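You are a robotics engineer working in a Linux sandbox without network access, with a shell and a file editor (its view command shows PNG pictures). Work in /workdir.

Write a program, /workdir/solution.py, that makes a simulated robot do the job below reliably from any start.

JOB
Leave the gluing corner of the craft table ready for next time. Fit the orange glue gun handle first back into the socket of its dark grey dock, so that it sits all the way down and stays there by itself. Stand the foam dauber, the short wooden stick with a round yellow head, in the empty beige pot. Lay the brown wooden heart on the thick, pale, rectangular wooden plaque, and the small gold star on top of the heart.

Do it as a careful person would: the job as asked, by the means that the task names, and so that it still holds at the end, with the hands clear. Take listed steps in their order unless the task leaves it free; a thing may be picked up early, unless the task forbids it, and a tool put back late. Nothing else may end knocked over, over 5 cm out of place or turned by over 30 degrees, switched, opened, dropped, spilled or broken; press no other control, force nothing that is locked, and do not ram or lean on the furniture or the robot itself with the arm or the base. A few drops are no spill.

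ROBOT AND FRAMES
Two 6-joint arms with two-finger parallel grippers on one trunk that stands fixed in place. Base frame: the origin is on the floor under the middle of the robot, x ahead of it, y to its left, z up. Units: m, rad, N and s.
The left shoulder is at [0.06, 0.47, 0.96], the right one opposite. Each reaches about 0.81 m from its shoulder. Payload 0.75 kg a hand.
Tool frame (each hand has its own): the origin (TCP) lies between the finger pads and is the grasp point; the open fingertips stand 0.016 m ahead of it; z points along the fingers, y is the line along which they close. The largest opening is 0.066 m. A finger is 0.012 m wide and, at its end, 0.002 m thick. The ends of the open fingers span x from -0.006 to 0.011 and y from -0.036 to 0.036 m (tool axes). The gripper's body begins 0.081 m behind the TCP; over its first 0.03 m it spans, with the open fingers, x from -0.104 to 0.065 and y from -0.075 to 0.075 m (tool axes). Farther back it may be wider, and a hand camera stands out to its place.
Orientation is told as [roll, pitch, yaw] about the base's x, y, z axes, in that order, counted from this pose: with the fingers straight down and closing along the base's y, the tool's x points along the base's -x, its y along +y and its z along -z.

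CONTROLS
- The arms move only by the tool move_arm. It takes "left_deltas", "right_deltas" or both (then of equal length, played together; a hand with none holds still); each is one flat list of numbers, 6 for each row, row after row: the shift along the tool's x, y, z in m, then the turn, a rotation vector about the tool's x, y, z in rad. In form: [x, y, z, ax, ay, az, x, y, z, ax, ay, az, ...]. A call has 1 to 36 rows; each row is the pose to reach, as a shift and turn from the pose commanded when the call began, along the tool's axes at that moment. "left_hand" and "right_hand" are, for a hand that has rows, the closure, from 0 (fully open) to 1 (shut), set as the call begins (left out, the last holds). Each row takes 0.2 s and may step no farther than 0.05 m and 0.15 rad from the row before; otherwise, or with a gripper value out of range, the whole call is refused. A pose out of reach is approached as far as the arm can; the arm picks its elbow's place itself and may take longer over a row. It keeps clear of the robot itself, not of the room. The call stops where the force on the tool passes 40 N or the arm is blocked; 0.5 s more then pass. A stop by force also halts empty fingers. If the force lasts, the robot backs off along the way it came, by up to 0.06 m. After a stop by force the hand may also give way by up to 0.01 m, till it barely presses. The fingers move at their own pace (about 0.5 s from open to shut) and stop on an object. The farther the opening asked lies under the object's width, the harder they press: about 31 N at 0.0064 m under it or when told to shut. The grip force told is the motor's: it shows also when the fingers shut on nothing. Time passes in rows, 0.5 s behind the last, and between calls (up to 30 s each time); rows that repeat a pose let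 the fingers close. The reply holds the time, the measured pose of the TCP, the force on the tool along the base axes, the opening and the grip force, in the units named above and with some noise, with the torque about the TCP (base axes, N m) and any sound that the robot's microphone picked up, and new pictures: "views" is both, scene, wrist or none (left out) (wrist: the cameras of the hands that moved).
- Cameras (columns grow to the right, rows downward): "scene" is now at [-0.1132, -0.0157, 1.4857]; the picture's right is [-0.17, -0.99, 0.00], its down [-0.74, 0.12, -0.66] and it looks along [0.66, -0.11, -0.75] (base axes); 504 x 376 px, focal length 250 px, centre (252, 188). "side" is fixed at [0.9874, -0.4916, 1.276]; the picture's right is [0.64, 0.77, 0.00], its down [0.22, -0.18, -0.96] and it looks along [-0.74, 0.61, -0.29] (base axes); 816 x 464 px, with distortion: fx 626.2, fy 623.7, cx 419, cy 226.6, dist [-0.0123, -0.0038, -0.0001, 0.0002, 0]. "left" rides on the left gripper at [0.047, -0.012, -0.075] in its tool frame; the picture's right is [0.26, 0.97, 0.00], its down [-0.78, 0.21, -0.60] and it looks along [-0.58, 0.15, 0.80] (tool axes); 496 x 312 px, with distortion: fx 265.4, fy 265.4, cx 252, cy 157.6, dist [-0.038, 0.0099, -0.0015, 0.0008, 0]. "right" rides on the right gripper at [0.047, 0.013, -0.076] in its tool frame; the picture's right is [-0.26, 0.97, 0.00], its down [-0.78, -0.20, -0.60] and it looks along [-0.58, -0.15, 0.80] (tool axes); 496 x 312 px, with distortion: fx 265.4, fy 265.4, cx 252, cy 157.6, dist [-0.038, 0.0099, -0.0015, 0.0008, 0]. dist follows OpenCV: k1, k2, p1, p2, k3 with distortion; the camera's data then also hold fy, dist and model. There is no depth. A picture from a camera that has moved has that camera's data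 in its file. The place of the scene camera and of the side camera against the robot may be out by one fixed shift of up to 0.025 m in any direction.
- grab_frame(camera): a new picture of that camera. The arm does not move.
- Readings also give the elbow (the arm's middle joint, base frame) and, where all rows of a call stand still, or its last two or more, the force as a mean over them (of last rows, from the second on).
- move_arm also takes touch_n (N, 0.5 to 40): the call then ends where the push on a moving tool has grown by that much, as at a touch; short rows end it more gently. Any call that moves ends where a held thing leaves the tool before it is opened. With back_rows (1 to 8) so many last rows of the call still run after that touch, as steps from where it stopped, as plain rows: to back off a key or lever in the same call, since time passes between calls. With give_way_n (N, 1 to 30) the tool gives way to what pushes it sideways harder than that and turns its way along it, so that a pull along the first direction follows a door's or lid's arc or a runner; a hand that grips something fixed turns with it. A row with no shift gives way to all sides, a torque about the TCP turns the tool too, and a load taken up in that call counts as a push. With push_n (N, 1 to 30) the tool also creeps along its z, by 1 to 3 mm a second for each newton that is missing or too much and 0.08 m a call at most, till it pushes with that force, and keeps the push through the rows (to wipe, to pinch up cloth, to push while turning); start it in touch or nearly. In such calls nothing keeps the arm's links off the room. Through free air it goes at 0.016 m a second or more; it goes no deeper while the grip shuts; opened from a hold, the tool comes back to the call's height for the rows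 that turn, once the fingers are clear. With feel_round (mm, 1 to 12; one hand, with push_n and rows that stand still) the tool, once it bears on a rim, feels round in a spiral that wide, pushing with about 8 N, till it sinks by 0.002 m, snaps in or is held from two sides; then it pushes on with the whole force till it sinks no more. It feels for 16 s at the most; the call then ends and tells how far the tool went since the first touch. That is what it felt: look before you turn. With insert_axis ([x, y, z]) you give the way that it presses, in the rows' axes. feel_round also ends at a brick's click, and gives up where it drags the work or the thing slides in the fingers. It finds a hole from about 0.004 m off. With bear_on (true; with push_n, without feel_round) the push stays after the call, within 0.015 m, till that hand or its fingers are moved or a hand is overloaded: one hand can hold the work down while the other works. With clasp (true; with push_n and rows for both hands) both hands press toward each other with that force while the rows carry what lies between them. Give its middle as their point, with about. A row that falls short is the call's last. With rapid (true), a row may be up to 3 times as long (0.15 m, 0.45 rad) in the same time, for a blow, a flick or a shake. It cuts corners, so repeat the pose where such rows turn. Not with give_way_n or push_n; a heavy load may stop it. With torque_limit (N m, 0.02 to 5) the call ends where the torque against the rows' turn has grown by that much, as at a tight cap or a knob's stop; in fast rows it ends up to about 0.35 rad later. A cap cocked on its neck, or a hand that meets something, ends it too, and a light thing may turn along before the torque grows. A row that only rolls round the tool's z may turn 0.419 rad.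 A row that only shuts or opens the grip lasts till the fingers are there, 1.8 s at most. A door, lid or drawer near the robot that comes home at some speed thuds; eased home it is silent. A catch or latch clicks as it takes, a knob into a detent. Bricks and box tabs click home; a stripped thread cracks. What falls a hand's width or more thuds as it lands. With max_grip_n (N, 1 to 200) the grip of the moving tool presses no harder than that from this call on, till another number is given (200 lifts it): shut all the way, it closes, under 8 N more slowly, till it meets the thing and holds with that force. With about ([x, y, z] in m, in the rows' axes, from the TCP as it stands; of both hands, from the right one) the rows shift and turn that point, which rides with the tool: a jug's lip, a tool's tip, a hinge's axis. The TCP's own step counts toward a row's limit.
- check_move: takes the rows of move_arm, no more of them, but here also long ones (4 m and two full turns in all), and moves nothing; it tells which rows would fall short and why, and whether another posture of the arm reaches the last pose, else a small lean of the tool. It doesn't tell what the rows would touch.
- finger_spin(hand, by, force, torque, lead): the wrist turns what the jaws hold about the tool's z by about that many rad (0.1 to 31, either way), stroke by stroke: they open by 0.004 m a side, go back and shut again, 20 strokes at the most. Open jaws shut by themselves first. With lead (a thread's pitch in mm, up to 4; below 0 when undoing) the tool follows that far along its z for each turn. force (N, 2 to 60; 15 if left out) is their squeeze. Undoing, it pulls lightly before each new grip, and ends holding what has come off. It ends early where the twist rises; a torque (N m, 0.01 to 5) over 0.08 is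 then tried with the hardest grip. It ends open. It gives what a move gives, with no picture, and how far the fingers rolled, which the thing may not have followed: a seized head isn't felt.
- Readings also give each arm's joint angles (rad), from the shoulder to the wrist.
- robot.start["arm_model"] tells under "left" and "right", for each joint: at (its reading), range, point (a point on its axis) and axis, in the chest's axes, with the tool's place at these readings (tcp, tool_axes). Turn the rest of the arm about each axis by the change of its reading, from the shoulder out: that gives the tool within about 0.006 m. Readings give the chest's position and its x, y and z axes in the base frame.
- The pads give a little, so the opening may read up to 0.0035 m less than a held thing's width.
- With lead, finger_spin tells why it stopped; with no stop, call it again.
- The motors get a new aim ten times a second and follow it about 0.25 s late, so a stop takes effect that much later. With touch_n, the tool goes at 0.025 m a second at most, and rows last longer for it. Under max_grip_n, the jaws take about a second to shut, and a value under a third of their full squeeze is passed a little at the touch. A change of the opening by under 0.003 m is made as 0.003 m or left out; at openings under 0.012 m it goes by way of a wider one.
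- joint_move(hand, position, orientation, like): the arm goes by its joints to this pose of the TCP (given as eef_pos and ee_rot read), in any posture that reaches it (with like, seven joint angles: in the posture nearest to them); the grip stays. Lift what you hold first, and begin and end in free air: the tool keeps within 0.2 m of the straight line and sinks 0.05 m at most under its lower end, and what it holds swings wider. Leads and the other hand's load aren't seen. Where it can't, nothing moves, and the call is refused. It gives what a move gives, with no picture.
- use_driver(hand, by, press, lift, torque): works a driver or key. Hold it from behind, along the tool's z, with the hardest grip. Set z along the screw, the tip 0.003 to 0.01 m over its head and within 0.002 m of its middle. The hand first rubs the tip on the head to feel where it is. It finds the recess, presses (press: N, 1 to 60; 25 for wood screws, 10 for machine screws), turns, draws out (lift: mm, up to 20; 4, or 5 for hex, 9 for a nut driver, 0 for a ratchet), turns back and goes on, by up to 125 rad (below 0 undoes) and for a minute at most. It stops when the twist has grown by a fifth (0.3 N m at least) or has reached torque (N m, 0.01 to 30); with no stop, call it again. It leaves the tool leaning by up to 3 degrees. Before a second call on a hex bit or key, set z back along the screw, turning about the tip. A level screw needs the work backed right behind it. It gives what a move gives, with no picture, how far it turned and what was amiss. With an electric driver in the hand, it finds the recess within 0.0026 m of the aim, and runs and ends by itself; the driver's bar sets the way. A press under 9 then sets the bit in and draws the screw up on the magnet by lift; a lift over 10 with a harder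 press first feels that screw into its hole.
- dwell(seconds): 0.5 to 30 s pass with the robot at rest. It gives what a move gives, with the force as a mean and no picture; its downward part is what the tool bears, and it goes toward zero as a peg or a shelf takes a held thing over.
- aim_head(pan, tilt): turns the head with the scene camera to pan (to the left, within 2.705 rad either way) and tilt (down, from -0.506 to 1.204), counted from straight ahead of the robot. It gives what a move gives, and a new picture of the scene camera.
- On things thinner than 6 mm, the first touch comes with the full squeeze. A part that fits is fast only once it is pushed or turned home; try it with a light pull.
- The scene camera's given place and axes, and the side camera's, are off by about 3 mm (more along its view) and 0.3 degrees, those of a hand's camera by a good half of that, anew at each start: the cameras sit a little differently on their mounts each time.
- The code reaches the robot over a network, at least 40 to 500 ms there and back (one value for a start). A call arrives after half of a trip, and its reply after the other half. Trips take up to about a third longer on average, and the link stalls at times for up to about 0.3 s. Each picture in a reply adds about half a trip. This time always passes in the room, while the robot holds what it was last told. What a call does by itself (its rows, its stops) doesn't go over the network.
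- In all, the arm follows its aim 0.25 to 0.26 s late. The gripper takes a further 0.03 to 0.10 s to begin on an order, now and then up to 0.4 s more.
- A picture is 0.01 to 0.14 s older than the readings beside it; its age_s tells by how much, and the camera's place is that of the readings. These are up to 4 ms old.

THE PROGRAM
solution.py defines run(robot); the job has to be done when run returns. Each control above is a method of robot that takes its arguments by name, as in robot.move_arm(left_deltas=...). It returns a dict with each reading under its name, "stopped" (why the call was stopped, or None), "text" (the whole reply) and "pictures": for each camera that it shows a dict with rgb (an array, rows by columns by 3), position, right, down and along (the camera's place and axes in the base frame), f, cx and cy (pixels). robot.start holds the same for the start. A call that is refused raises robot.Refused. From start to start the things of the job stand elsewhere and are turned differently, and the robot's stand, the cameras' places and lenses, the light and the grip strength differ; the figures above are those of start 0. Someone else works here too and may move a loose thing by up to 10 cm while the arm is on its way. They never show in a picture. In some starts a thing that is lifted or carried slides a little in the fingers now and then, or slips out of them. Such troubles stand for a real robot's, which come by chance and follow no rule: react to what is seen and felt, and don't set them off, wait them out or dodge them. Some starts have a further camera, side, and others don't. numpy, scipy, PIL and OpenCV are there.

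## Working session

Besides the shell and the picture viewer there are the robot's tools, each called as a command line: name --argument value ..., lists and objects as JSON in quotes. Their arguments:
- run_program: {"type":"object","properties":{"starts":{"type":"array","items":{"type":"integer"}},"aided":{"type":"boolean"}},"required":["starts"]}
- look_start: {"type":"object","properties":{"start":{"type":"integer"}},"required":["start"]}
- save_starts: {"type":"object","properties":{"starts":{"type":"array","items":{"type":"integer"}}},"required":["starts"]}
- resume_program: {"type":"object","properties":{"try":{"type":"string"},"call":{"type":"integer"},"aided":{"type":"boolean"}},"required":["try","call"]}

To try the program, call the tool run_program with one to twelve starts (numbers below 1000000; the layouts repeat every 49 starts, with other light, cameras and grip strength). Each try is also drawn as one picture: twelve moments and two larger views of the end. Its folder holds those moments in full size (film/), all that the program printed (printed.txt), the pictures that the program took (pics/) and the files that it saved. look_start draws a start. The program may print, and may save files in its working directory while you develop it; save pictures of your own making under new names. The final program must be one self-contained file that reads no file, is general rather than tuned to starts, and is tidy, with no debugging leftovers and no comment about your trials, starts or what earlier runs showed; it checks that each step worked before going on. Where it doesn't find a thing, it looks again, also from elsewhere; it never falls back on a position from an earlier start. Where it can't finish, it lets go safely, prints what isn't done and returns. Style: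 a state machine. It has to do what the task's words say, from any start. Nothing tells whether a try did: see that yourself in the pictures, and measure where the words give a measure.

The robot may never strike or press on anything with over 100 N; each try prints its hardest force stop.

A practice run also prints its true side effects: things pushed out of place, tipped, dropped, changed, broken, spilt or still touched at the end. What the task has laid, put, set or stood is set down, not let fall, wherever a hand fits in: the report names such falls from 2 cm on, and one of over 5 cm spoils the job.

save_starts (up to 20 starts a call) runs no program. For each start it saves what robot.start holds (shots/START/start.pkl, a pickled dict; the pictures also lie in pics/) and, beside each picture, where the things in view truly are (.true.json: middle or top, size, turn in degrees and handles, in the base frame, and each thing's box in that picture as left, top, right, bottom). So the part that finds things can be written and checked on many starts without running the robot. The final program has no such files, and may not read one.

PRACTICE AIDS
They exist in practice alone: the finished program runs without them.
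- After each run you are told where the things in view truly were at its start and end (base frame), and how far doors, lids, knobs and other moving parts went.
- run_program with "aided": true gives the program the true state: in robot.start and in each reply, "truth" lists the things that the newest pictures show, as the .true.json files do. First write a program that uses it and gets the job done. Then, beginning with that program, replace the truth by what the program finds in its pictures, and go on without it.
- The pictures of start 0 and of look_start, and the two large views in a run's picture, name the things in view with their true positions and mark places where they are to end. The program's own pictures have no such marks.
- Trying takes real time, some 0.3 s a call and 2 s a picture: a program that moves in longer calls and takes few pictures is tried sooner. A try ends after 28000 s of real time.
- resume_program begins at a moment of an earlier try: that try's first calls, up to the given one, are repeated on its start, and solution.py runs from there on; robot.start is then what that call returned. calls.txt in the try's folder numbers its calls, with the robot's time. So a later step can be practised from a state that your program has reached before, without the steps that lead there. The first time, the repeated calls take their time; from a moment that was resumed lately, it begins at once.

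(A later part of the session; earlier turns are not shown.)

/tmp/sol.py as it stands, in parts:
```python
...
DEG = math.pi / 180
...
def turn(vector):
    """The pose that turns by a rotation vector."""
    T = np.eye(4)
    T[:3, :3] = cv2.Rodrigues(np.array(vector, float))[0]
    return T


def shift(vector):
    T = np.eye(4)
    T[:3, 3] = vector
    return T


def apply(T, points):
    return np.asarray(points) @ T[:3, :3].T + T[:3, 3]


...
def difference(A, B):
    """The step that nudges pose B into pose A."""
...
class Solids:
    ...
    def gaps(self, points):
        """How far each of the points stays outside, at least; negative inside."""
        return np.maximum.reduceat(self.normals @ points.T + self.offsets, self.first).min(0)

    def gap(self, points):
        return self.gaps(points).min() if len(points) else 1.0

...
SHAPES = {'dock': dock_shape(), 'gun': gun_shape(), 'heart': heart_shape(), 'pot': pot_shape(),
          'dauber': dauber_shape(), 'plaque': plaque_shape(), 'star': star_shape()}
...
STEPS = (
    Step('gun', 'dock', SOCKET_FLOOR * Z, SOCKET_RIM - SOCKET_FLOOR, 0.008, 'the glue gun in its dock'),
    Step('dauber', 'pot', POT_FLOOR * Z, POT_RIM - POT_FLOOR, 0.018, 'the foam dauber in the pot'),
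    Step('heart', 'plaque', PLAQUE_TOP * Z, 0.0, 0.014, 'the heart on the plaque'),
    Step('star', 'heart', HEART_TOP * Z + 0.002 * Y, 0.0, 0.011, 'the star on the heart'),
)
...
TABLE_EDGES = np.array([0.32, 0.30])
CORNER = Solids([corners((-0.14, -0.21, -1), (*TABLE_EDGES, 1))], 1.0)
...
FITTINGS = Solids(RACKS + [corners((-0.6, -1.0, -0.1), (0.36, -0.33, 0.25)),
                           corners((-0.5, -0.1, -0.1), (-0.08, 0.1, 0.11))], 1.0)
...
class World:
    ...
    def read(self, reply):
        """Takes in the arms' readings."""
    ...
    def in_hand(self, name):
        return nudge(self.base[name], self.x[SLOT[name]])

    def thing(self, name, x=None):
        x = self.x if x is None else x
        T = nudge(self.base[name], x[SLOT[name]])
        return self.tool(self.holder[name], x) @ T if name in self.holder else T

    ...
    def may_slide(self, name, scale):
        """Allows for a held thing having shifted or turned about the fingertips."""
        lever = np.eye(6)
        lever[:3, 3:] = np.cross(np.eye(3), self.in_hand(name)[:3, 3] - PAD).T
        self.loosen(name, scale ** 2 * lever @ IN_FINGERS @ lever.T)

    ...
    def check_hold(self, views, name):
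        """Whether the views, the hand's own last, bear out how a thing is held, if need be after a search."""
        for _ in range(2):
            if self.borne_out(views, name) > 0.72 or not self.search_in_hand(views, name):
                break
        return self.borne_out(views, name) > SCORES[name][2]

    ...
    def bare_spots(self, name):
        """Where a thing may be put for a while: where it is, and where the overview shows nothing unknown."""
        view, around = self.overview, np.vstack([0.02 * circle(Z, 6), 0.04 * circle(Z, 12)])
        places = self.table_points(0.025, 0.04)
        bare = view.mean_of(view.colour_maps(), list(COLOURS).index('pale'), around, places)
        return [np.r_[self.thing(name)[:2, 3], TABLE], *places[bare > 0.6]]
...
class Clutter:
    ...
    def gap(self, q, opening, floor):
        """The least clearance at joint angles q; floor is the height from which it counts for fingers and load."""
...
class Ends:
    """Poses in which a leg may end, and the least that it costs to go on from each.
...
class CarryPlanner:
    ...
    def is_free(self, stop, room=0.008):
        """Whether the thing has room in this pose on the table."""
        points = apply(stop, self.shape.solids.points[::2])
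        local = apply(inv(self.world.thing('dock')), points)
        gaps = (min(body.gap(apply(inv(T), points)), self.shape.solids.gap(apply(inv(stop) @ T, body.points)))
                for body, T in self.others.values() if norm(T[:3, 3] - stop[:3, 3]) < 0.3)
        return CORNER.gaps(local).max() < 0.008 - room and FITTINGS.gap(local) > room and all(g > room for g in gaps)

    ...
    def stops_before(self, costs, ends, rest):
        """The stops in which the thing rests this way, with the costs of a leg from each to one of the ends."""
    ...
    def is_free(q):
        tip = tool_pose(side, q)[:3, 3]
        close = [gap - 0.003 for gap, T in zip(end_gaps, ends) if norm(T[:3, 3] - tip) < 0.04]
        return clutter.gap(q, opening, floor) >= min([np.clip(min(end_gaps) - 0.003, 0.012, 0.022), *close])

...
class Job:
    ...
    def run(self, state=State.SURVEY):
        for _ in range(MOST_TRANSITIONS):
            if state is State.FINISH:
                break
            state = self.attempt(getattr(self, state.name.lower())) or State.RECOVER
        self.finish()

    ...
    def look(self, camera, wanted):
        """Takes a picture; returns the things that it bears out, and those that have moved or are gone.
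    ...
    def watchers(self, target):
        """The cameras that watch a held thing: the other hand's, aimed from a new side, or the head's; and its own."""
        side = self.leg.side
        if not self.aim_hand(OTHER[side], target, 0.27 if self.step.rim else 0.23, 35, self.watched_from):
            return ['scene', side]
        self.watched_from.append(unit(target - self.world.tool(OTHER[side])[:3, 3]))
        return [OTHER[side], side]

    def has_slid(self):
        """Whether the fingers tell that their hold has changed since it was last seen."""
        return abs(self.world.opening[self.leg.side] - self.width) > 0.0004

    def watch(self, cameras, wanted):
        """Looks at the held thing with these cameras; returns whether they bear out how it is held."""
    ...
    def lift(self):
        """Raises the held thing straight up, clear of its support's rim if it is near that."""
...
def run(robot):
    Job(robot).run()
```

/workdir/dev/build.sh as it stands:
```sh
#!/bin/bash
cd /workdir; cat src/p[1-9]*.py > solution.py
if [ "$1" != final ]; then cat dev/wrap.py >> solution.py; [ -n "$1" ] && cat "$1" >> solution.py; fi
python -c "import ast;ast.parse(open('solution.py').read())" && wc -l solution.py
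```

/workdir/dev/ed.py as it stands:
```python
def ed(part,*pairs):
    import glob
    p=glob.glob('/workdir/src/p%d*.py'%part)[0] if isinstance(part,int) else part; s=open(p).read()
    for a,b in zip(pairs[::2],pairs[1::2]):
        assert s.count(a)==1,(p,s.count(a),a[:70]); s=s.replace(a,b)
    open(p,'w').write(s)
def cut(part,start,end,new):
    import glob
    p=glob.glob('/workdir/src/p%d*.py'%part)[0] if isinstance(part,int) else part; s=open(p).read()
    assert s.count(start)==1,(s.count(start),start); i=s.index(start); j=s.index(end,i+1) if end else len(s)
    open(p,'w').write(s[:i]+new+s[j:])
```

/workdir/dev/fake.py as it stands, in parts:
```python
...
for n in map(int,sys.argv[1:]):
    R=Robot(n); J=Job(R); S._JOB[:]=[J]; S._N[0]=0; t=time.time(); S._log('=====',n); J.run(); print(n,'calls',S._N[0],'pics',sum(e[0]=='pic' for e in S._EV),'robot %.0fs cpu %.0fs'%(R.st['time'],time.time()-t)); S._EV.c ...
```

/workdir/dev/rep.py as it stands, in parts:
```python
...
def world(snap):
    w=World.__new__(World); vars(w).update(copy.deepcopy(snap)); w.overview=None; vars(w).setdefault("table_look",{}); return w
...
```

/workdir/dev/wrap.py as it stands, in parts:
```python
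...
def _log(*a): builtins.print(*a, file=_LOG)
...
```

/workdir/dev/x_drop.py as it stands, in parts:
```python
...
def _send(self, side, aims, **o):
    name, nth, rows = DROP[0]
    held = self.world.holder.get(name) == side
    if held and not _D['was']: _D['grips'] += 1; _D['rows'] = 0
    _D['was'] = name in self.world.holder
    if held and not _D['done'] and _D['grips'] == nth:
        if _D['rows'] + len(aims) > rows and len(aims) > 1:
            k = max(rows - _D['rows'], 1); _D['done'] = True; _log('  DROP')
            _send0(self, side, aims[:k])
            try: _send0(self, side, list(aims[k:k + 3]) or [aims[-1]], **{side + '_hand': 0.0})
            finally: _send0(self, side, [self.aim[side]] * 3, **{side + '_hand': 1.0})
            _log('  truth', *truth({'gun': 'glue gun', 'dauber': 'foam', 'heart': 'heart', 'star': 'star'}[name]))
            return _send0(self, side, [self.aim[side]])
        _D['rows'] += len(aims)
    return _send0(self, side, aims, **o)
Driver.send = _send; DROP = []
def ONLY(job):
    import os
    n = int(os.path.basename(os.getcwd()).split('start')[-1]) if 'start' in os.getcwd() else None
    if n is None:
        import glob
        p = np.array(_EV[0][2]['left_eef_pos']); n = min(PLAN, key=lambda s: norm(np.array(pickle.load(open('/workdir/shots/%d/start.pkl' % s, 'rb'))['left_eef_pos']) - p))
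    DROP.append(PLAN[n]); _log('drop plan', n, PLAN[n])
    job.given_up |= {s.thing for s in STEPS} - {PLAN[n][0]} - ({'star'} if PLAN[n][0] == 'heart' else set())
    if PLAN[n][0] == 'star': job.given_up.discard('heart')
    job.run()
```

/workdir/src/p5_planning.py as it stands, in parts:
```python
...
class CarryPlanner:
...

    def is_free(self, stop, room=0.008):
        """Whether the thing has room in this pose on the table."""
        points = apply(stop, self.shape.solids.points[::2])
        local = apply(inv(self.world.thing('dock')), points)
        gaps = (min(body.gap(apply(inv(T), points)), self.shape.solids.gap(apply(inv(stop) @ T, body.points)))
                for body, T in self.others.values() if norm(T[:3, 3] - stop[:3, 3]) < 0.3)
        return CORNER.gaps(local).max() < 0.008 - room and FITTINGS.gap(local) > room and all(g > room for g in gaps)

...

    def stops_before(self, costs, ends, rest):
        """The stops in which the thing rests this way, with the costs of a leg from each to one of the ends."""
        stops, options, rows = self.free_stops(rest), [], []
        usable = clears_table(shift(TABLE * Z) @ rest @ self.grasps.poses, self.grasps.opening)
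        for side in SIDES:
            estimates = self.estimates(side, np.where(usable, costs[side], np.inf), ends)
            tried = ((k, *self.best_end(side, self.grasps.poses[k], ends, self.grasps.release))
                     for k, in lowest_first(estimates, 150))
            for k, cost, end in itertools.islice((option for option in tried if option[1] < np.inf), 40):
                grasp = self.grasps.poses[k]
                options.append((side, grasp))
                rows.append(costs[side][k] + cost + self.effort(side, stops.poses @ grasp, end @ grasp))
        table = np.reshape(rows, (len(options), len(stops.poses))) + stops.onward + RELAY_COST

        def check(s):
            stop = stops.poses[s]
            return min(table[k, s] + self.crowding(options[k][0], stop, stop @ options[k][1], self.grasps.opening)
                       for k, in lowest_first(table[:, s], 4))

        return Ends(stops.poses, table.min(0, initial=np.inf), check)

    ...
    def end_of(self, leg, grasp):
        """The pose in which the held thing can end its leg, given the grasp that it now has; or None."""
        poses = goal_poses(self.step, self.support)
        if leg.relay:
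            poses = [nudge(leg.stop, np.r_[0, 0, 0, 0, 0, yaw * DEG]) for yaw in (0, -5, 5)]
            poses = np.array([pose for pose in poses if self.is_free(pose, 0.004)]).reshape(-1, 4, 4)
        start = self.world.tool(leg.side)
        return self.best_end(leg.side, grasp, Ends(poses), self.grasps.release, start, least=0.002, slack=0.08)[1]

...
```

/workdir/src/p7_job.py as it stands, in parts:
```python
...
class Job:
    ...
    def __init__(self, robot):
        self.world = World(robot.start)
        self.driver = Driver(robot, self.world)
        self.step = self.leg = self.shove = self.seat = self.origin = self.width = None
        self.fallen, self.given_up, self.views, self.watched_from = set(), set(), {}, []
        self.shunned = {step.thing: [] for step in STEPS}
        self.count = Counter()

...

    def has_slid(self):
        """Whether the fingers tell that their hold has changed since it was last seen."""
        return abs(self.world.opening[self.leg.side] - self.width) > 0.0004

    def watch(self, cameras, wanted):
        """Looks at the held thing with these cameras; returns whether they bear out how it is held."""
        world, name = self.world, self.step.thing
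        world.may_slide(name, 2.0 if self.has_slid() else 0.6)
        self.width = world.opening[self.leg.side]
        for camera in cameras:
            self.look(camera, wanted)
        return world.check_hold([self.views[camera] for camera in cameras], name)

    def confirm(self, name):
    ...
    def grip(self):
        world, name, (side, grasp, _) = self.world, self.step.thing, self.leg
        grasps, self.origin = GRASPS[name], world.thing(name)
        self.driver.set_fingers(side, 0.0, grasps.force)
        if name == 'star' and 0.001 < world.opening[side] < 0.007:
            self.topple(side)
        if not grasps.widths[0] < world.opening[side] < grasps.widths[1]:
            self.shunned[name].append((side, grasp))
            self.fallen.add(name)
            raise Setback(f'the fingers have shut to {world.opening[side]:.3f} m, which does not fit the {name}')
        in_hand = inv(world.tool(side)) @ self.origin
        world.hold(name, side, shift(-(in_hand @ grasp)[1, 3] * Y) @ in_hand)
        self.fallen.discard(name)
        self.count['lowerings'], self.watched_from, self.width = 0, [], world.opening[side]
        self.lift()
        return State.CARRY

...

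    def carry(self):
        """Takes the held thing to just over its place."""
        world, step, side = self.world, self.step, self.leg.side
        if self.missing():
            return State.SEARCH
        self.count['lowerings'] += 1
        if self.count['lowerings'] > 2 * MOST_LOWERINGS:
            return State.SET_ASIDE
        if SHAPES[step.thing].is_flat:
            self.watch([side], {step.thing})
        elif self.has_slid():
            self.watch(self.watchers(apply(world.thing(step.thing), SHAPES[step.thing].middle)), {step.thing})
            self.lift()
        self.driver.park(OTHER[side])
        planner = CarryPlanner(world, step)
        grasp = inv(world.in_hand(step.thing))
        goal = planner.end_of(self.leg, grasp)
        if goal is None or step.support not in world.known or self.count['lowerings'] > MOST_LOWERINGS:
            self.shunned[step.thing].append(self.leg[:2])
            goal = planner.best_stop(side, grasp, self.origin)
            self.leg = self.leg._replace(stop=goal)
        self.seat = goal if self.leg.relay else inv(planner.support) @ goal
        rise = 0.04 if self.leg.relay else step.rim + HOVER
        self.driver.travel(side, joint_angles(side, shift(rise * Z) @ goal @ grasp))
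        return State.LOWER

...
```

```bash
cd /workdir/dev; export PYTHONPATH=.:$PYTHONPATH; python - <<'EOF'
from ed import *
cut(5,"    def is_free(self, stop, room=0.008):","    def stops_before(",'''    def room_at(self, stop):
        """The room that the thing has all round in this pose on the table."""
        points = apply(stop, self.shape.solids.points[::2])
        local = apply(inv(self.world.thing('dock')), points)
        room = min(0.008 - CORNER.gaps(local).max(), FITTINGS.gap(local))
        for body, T in self.others.values():
            if room > 0 and norm(T[:3, 3] - stop[:3, 3]) < 0.3:
                own = self.shape.solids.gap(apply(inv(stop) @ T, body.points))
                room = min(room, own, body.gap(apply(inv(T), points)))
        return room

    def free_stops(self, rest):
        """Poses on the bare table in which the thing rests this way.

        One from which it could fall off costs more, and so does a cramped one for a thing that is laid on its side.
        """
        lies = rest[2, 2] < 0.9
        centred = shift(-apply(rest, self.shape.middle) * lies * (1, 1, 0)) @ rest
        poses = np.array([shift(spot) @ turn(yaw * DEG * Z) @ centred
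                          for spot in self.world.bare_spots(self.name) for yaw in range(0, 360, 15)])
        rooms = np.array([self.room_at(pose) for pose in poses])
        to_edge = (TABLE_EDGES - apply(inv(self.world.thing('dock')), poses[:, :3, 3])[:, :2]).min(1)
        costs = ((np.maximum(self.shape.height + 0.015 - to_edge, 0) / 0.035) ** 2
                 + lies * (np.maximum(0.025 - rooms, 0) / 0.012) ** 2)
        return Ends(poses[rooms > 0.008], costs[rooms > 0.008])

''')
ed(5,"if self.is_free(pose, 0.004)]","if self.room_at(pose) > 0.004]")
ed(7,'''    def has_slid(self):
        """Whether the fingers tell that their hold has changed since it was last seen."""
        return abs(self.world.opening[self.leg.side] - self.width) > 0.0004
''','''    def may_have_slid(self):
        """Whether the hold has not been seen to be steady, or the fingers tell that it has changed since."""
        return self.steady_width is None or abs(self.world.opening[self.leg.side] - self.steady_width) > 0.0004
''','''        world.may_slide(name, 2.0 if self.has_slid() else 0.6)
        self.width = world.opening[self.leg.side]
        for camera in cameras:
            self.look(camera, wanted)
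        return world.check_hold([self.views[camera] for camera in cameras], name)
''','''        before = world.in_hand(name)
        world.may_slide(name, 2.0 if self.may_have_slid() else 0.6)
        for camera in cameras:
            self.look(camera, wanted)
        borne_out = world.check_hold([self.views[camera] for camera in cameras], name)
        turned = norm(difference(world.in_hand(name), before)[3:]) > 10 * DEG
        self.steady_width = None if turned else world.opening[self.leg.side]
        return borne_out
''',"self.origin = self.width = None","self.origin = self.steady_width = None",
"""        self.count['lowerings'], self.watched_from, self.width = 0, [], world.opening[side]
""","""        self.count['lowerings'], self.watched_from = 0, []
        self.steady_width = world.opening[side] if self.origin[2, 2] > 0.9 else None
""","""        elif self.has_slid():
            self.watch(self.watchers(apply(world.thing(step.thing), SHAPES[step.thing].middle)), {step.thing})
            self.lift()
""","""        else:
            self.steady()
""",'''    def carry(self):
''','''    def steady(self):
        """While a held thing may have sagged in the fingers, looks at it and lifts it clear anew."""
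        name = self.step.thing
        for _ in range(3):
            if self.may_have_slid():
                self.watch(self.watchers(apply(self.world.thing(name), SHAPES[name].middle)), {name})
                self.lift()

    def carry(self):
''')
EOF
grep -n "is_free\|has_slid\|self.width" ../src/*.py; cd ..; dev/build.sh; cd dev; OMP_NUM_THREADS=1 timeout 400 python plan4.py 0 lie 2 2 & OMP_NUM_THREADS=1 timeout 400 python fake.py 2 3 20; wait
```

```text
../src/p5_planning.py:333:    def is_free(q):
../src/p5_planning.py:350:        if easy and all(map(is_free, np.vstack([path[2::5], path]))):
2372 solution.py
The gluing corner is ready.
2 calls 165 pics 63 robot 292s cpu 13s
The gluing corner is ready.
3 calls 138 pics 52 robot 244s cpu 10s
The gluing corner is ready.
20 calls 169 pics 63 robot 300s cpu 14sTraceback (most recent call last):
  File "/workdir/dev/plan4.py", line 2, in <module>
    from plan1 import *
  File "/workdir/dev/plan1.py", line 2, in <module>
    from lib import *
  File "/workdir/dev/lib.py", line 6, in <module>
    np.set_printoptions(precision=3,suppress=True,linewidth=200)
    ^^
NameError: name 'np' is not defined
```

```bash
cd /workdir/dev; export PYTHONPATH=.:$PYTHONPATH; python - <<'EOF'
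s=open('x_drop.py').read()
s=s[:s.index('def ONLY')]
s=s.replace("_D['grips'] == nth:","(_D['grips'] == nth or not _JOB[0].leg.relay):")
s+='''def ONLY(job):
    rng = np.random.default_rng(int(abs(_EV[0][2]['left_eef_pos'][0] + 3 * _EV[0][2]['right_eef_pos'][1]) * 1e5))
    DROP.append(('gun', int(rng.integers(1, 3)), int(rng.integers(9, 22)))); _log('drop plan', DROP[0])
    job.given_up |= {s.thing for s in STEPS} - {'gun'}
    job.run()
'''
open('x_drop2.py','w').write(s)
EOF
OMP_NUM_THREADS=1 timeout 400 python plan4.py 0 lie 2 2; cd ..; dev/build.sh dev/x_drop2.py; cd dev; sed -e 's/J.run()/S.ONLY(J)/; s/J=Job(R);/J=Job(R); S._EV.append(("start",0,R.start)); S._D.update(grips=0,done=False,was=False);/' fake.py > /tmp/fake2.py; timeout 100 python /tmp/fake2.py 2 2>&1 | tail -5
```

```text
24 x [] [ 0.67  -0.081] axis [ 0.9 -0.5] 10s
26 p [] [ 0.604 -0.11 ] axis [-0.9 -0.4] 7s
38 x [] [ 0.686 -0.079] axis [ 0. -1.] 9s
38 x [] [ 0.683 -0.089] axis [-0.6 -0.8] 9s
{'rL': 18, 'rlL': 1, 'rrL': 6, 'l': 2, 'rRL': 2, 'rR': 3, 'lrL': 1, 'rLL': 2, 'x': 3, 'p': 1, 'rRR': 1} time [ 2.1  8.5 11.2] edge [0.04  0.105 0.14 ]
2397 solution.py
Not done: the foam dauber in the pot; the heart on the plaque; the star on the heart.
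2 calls 77 pics 27 robot 143s cpu 6s
```

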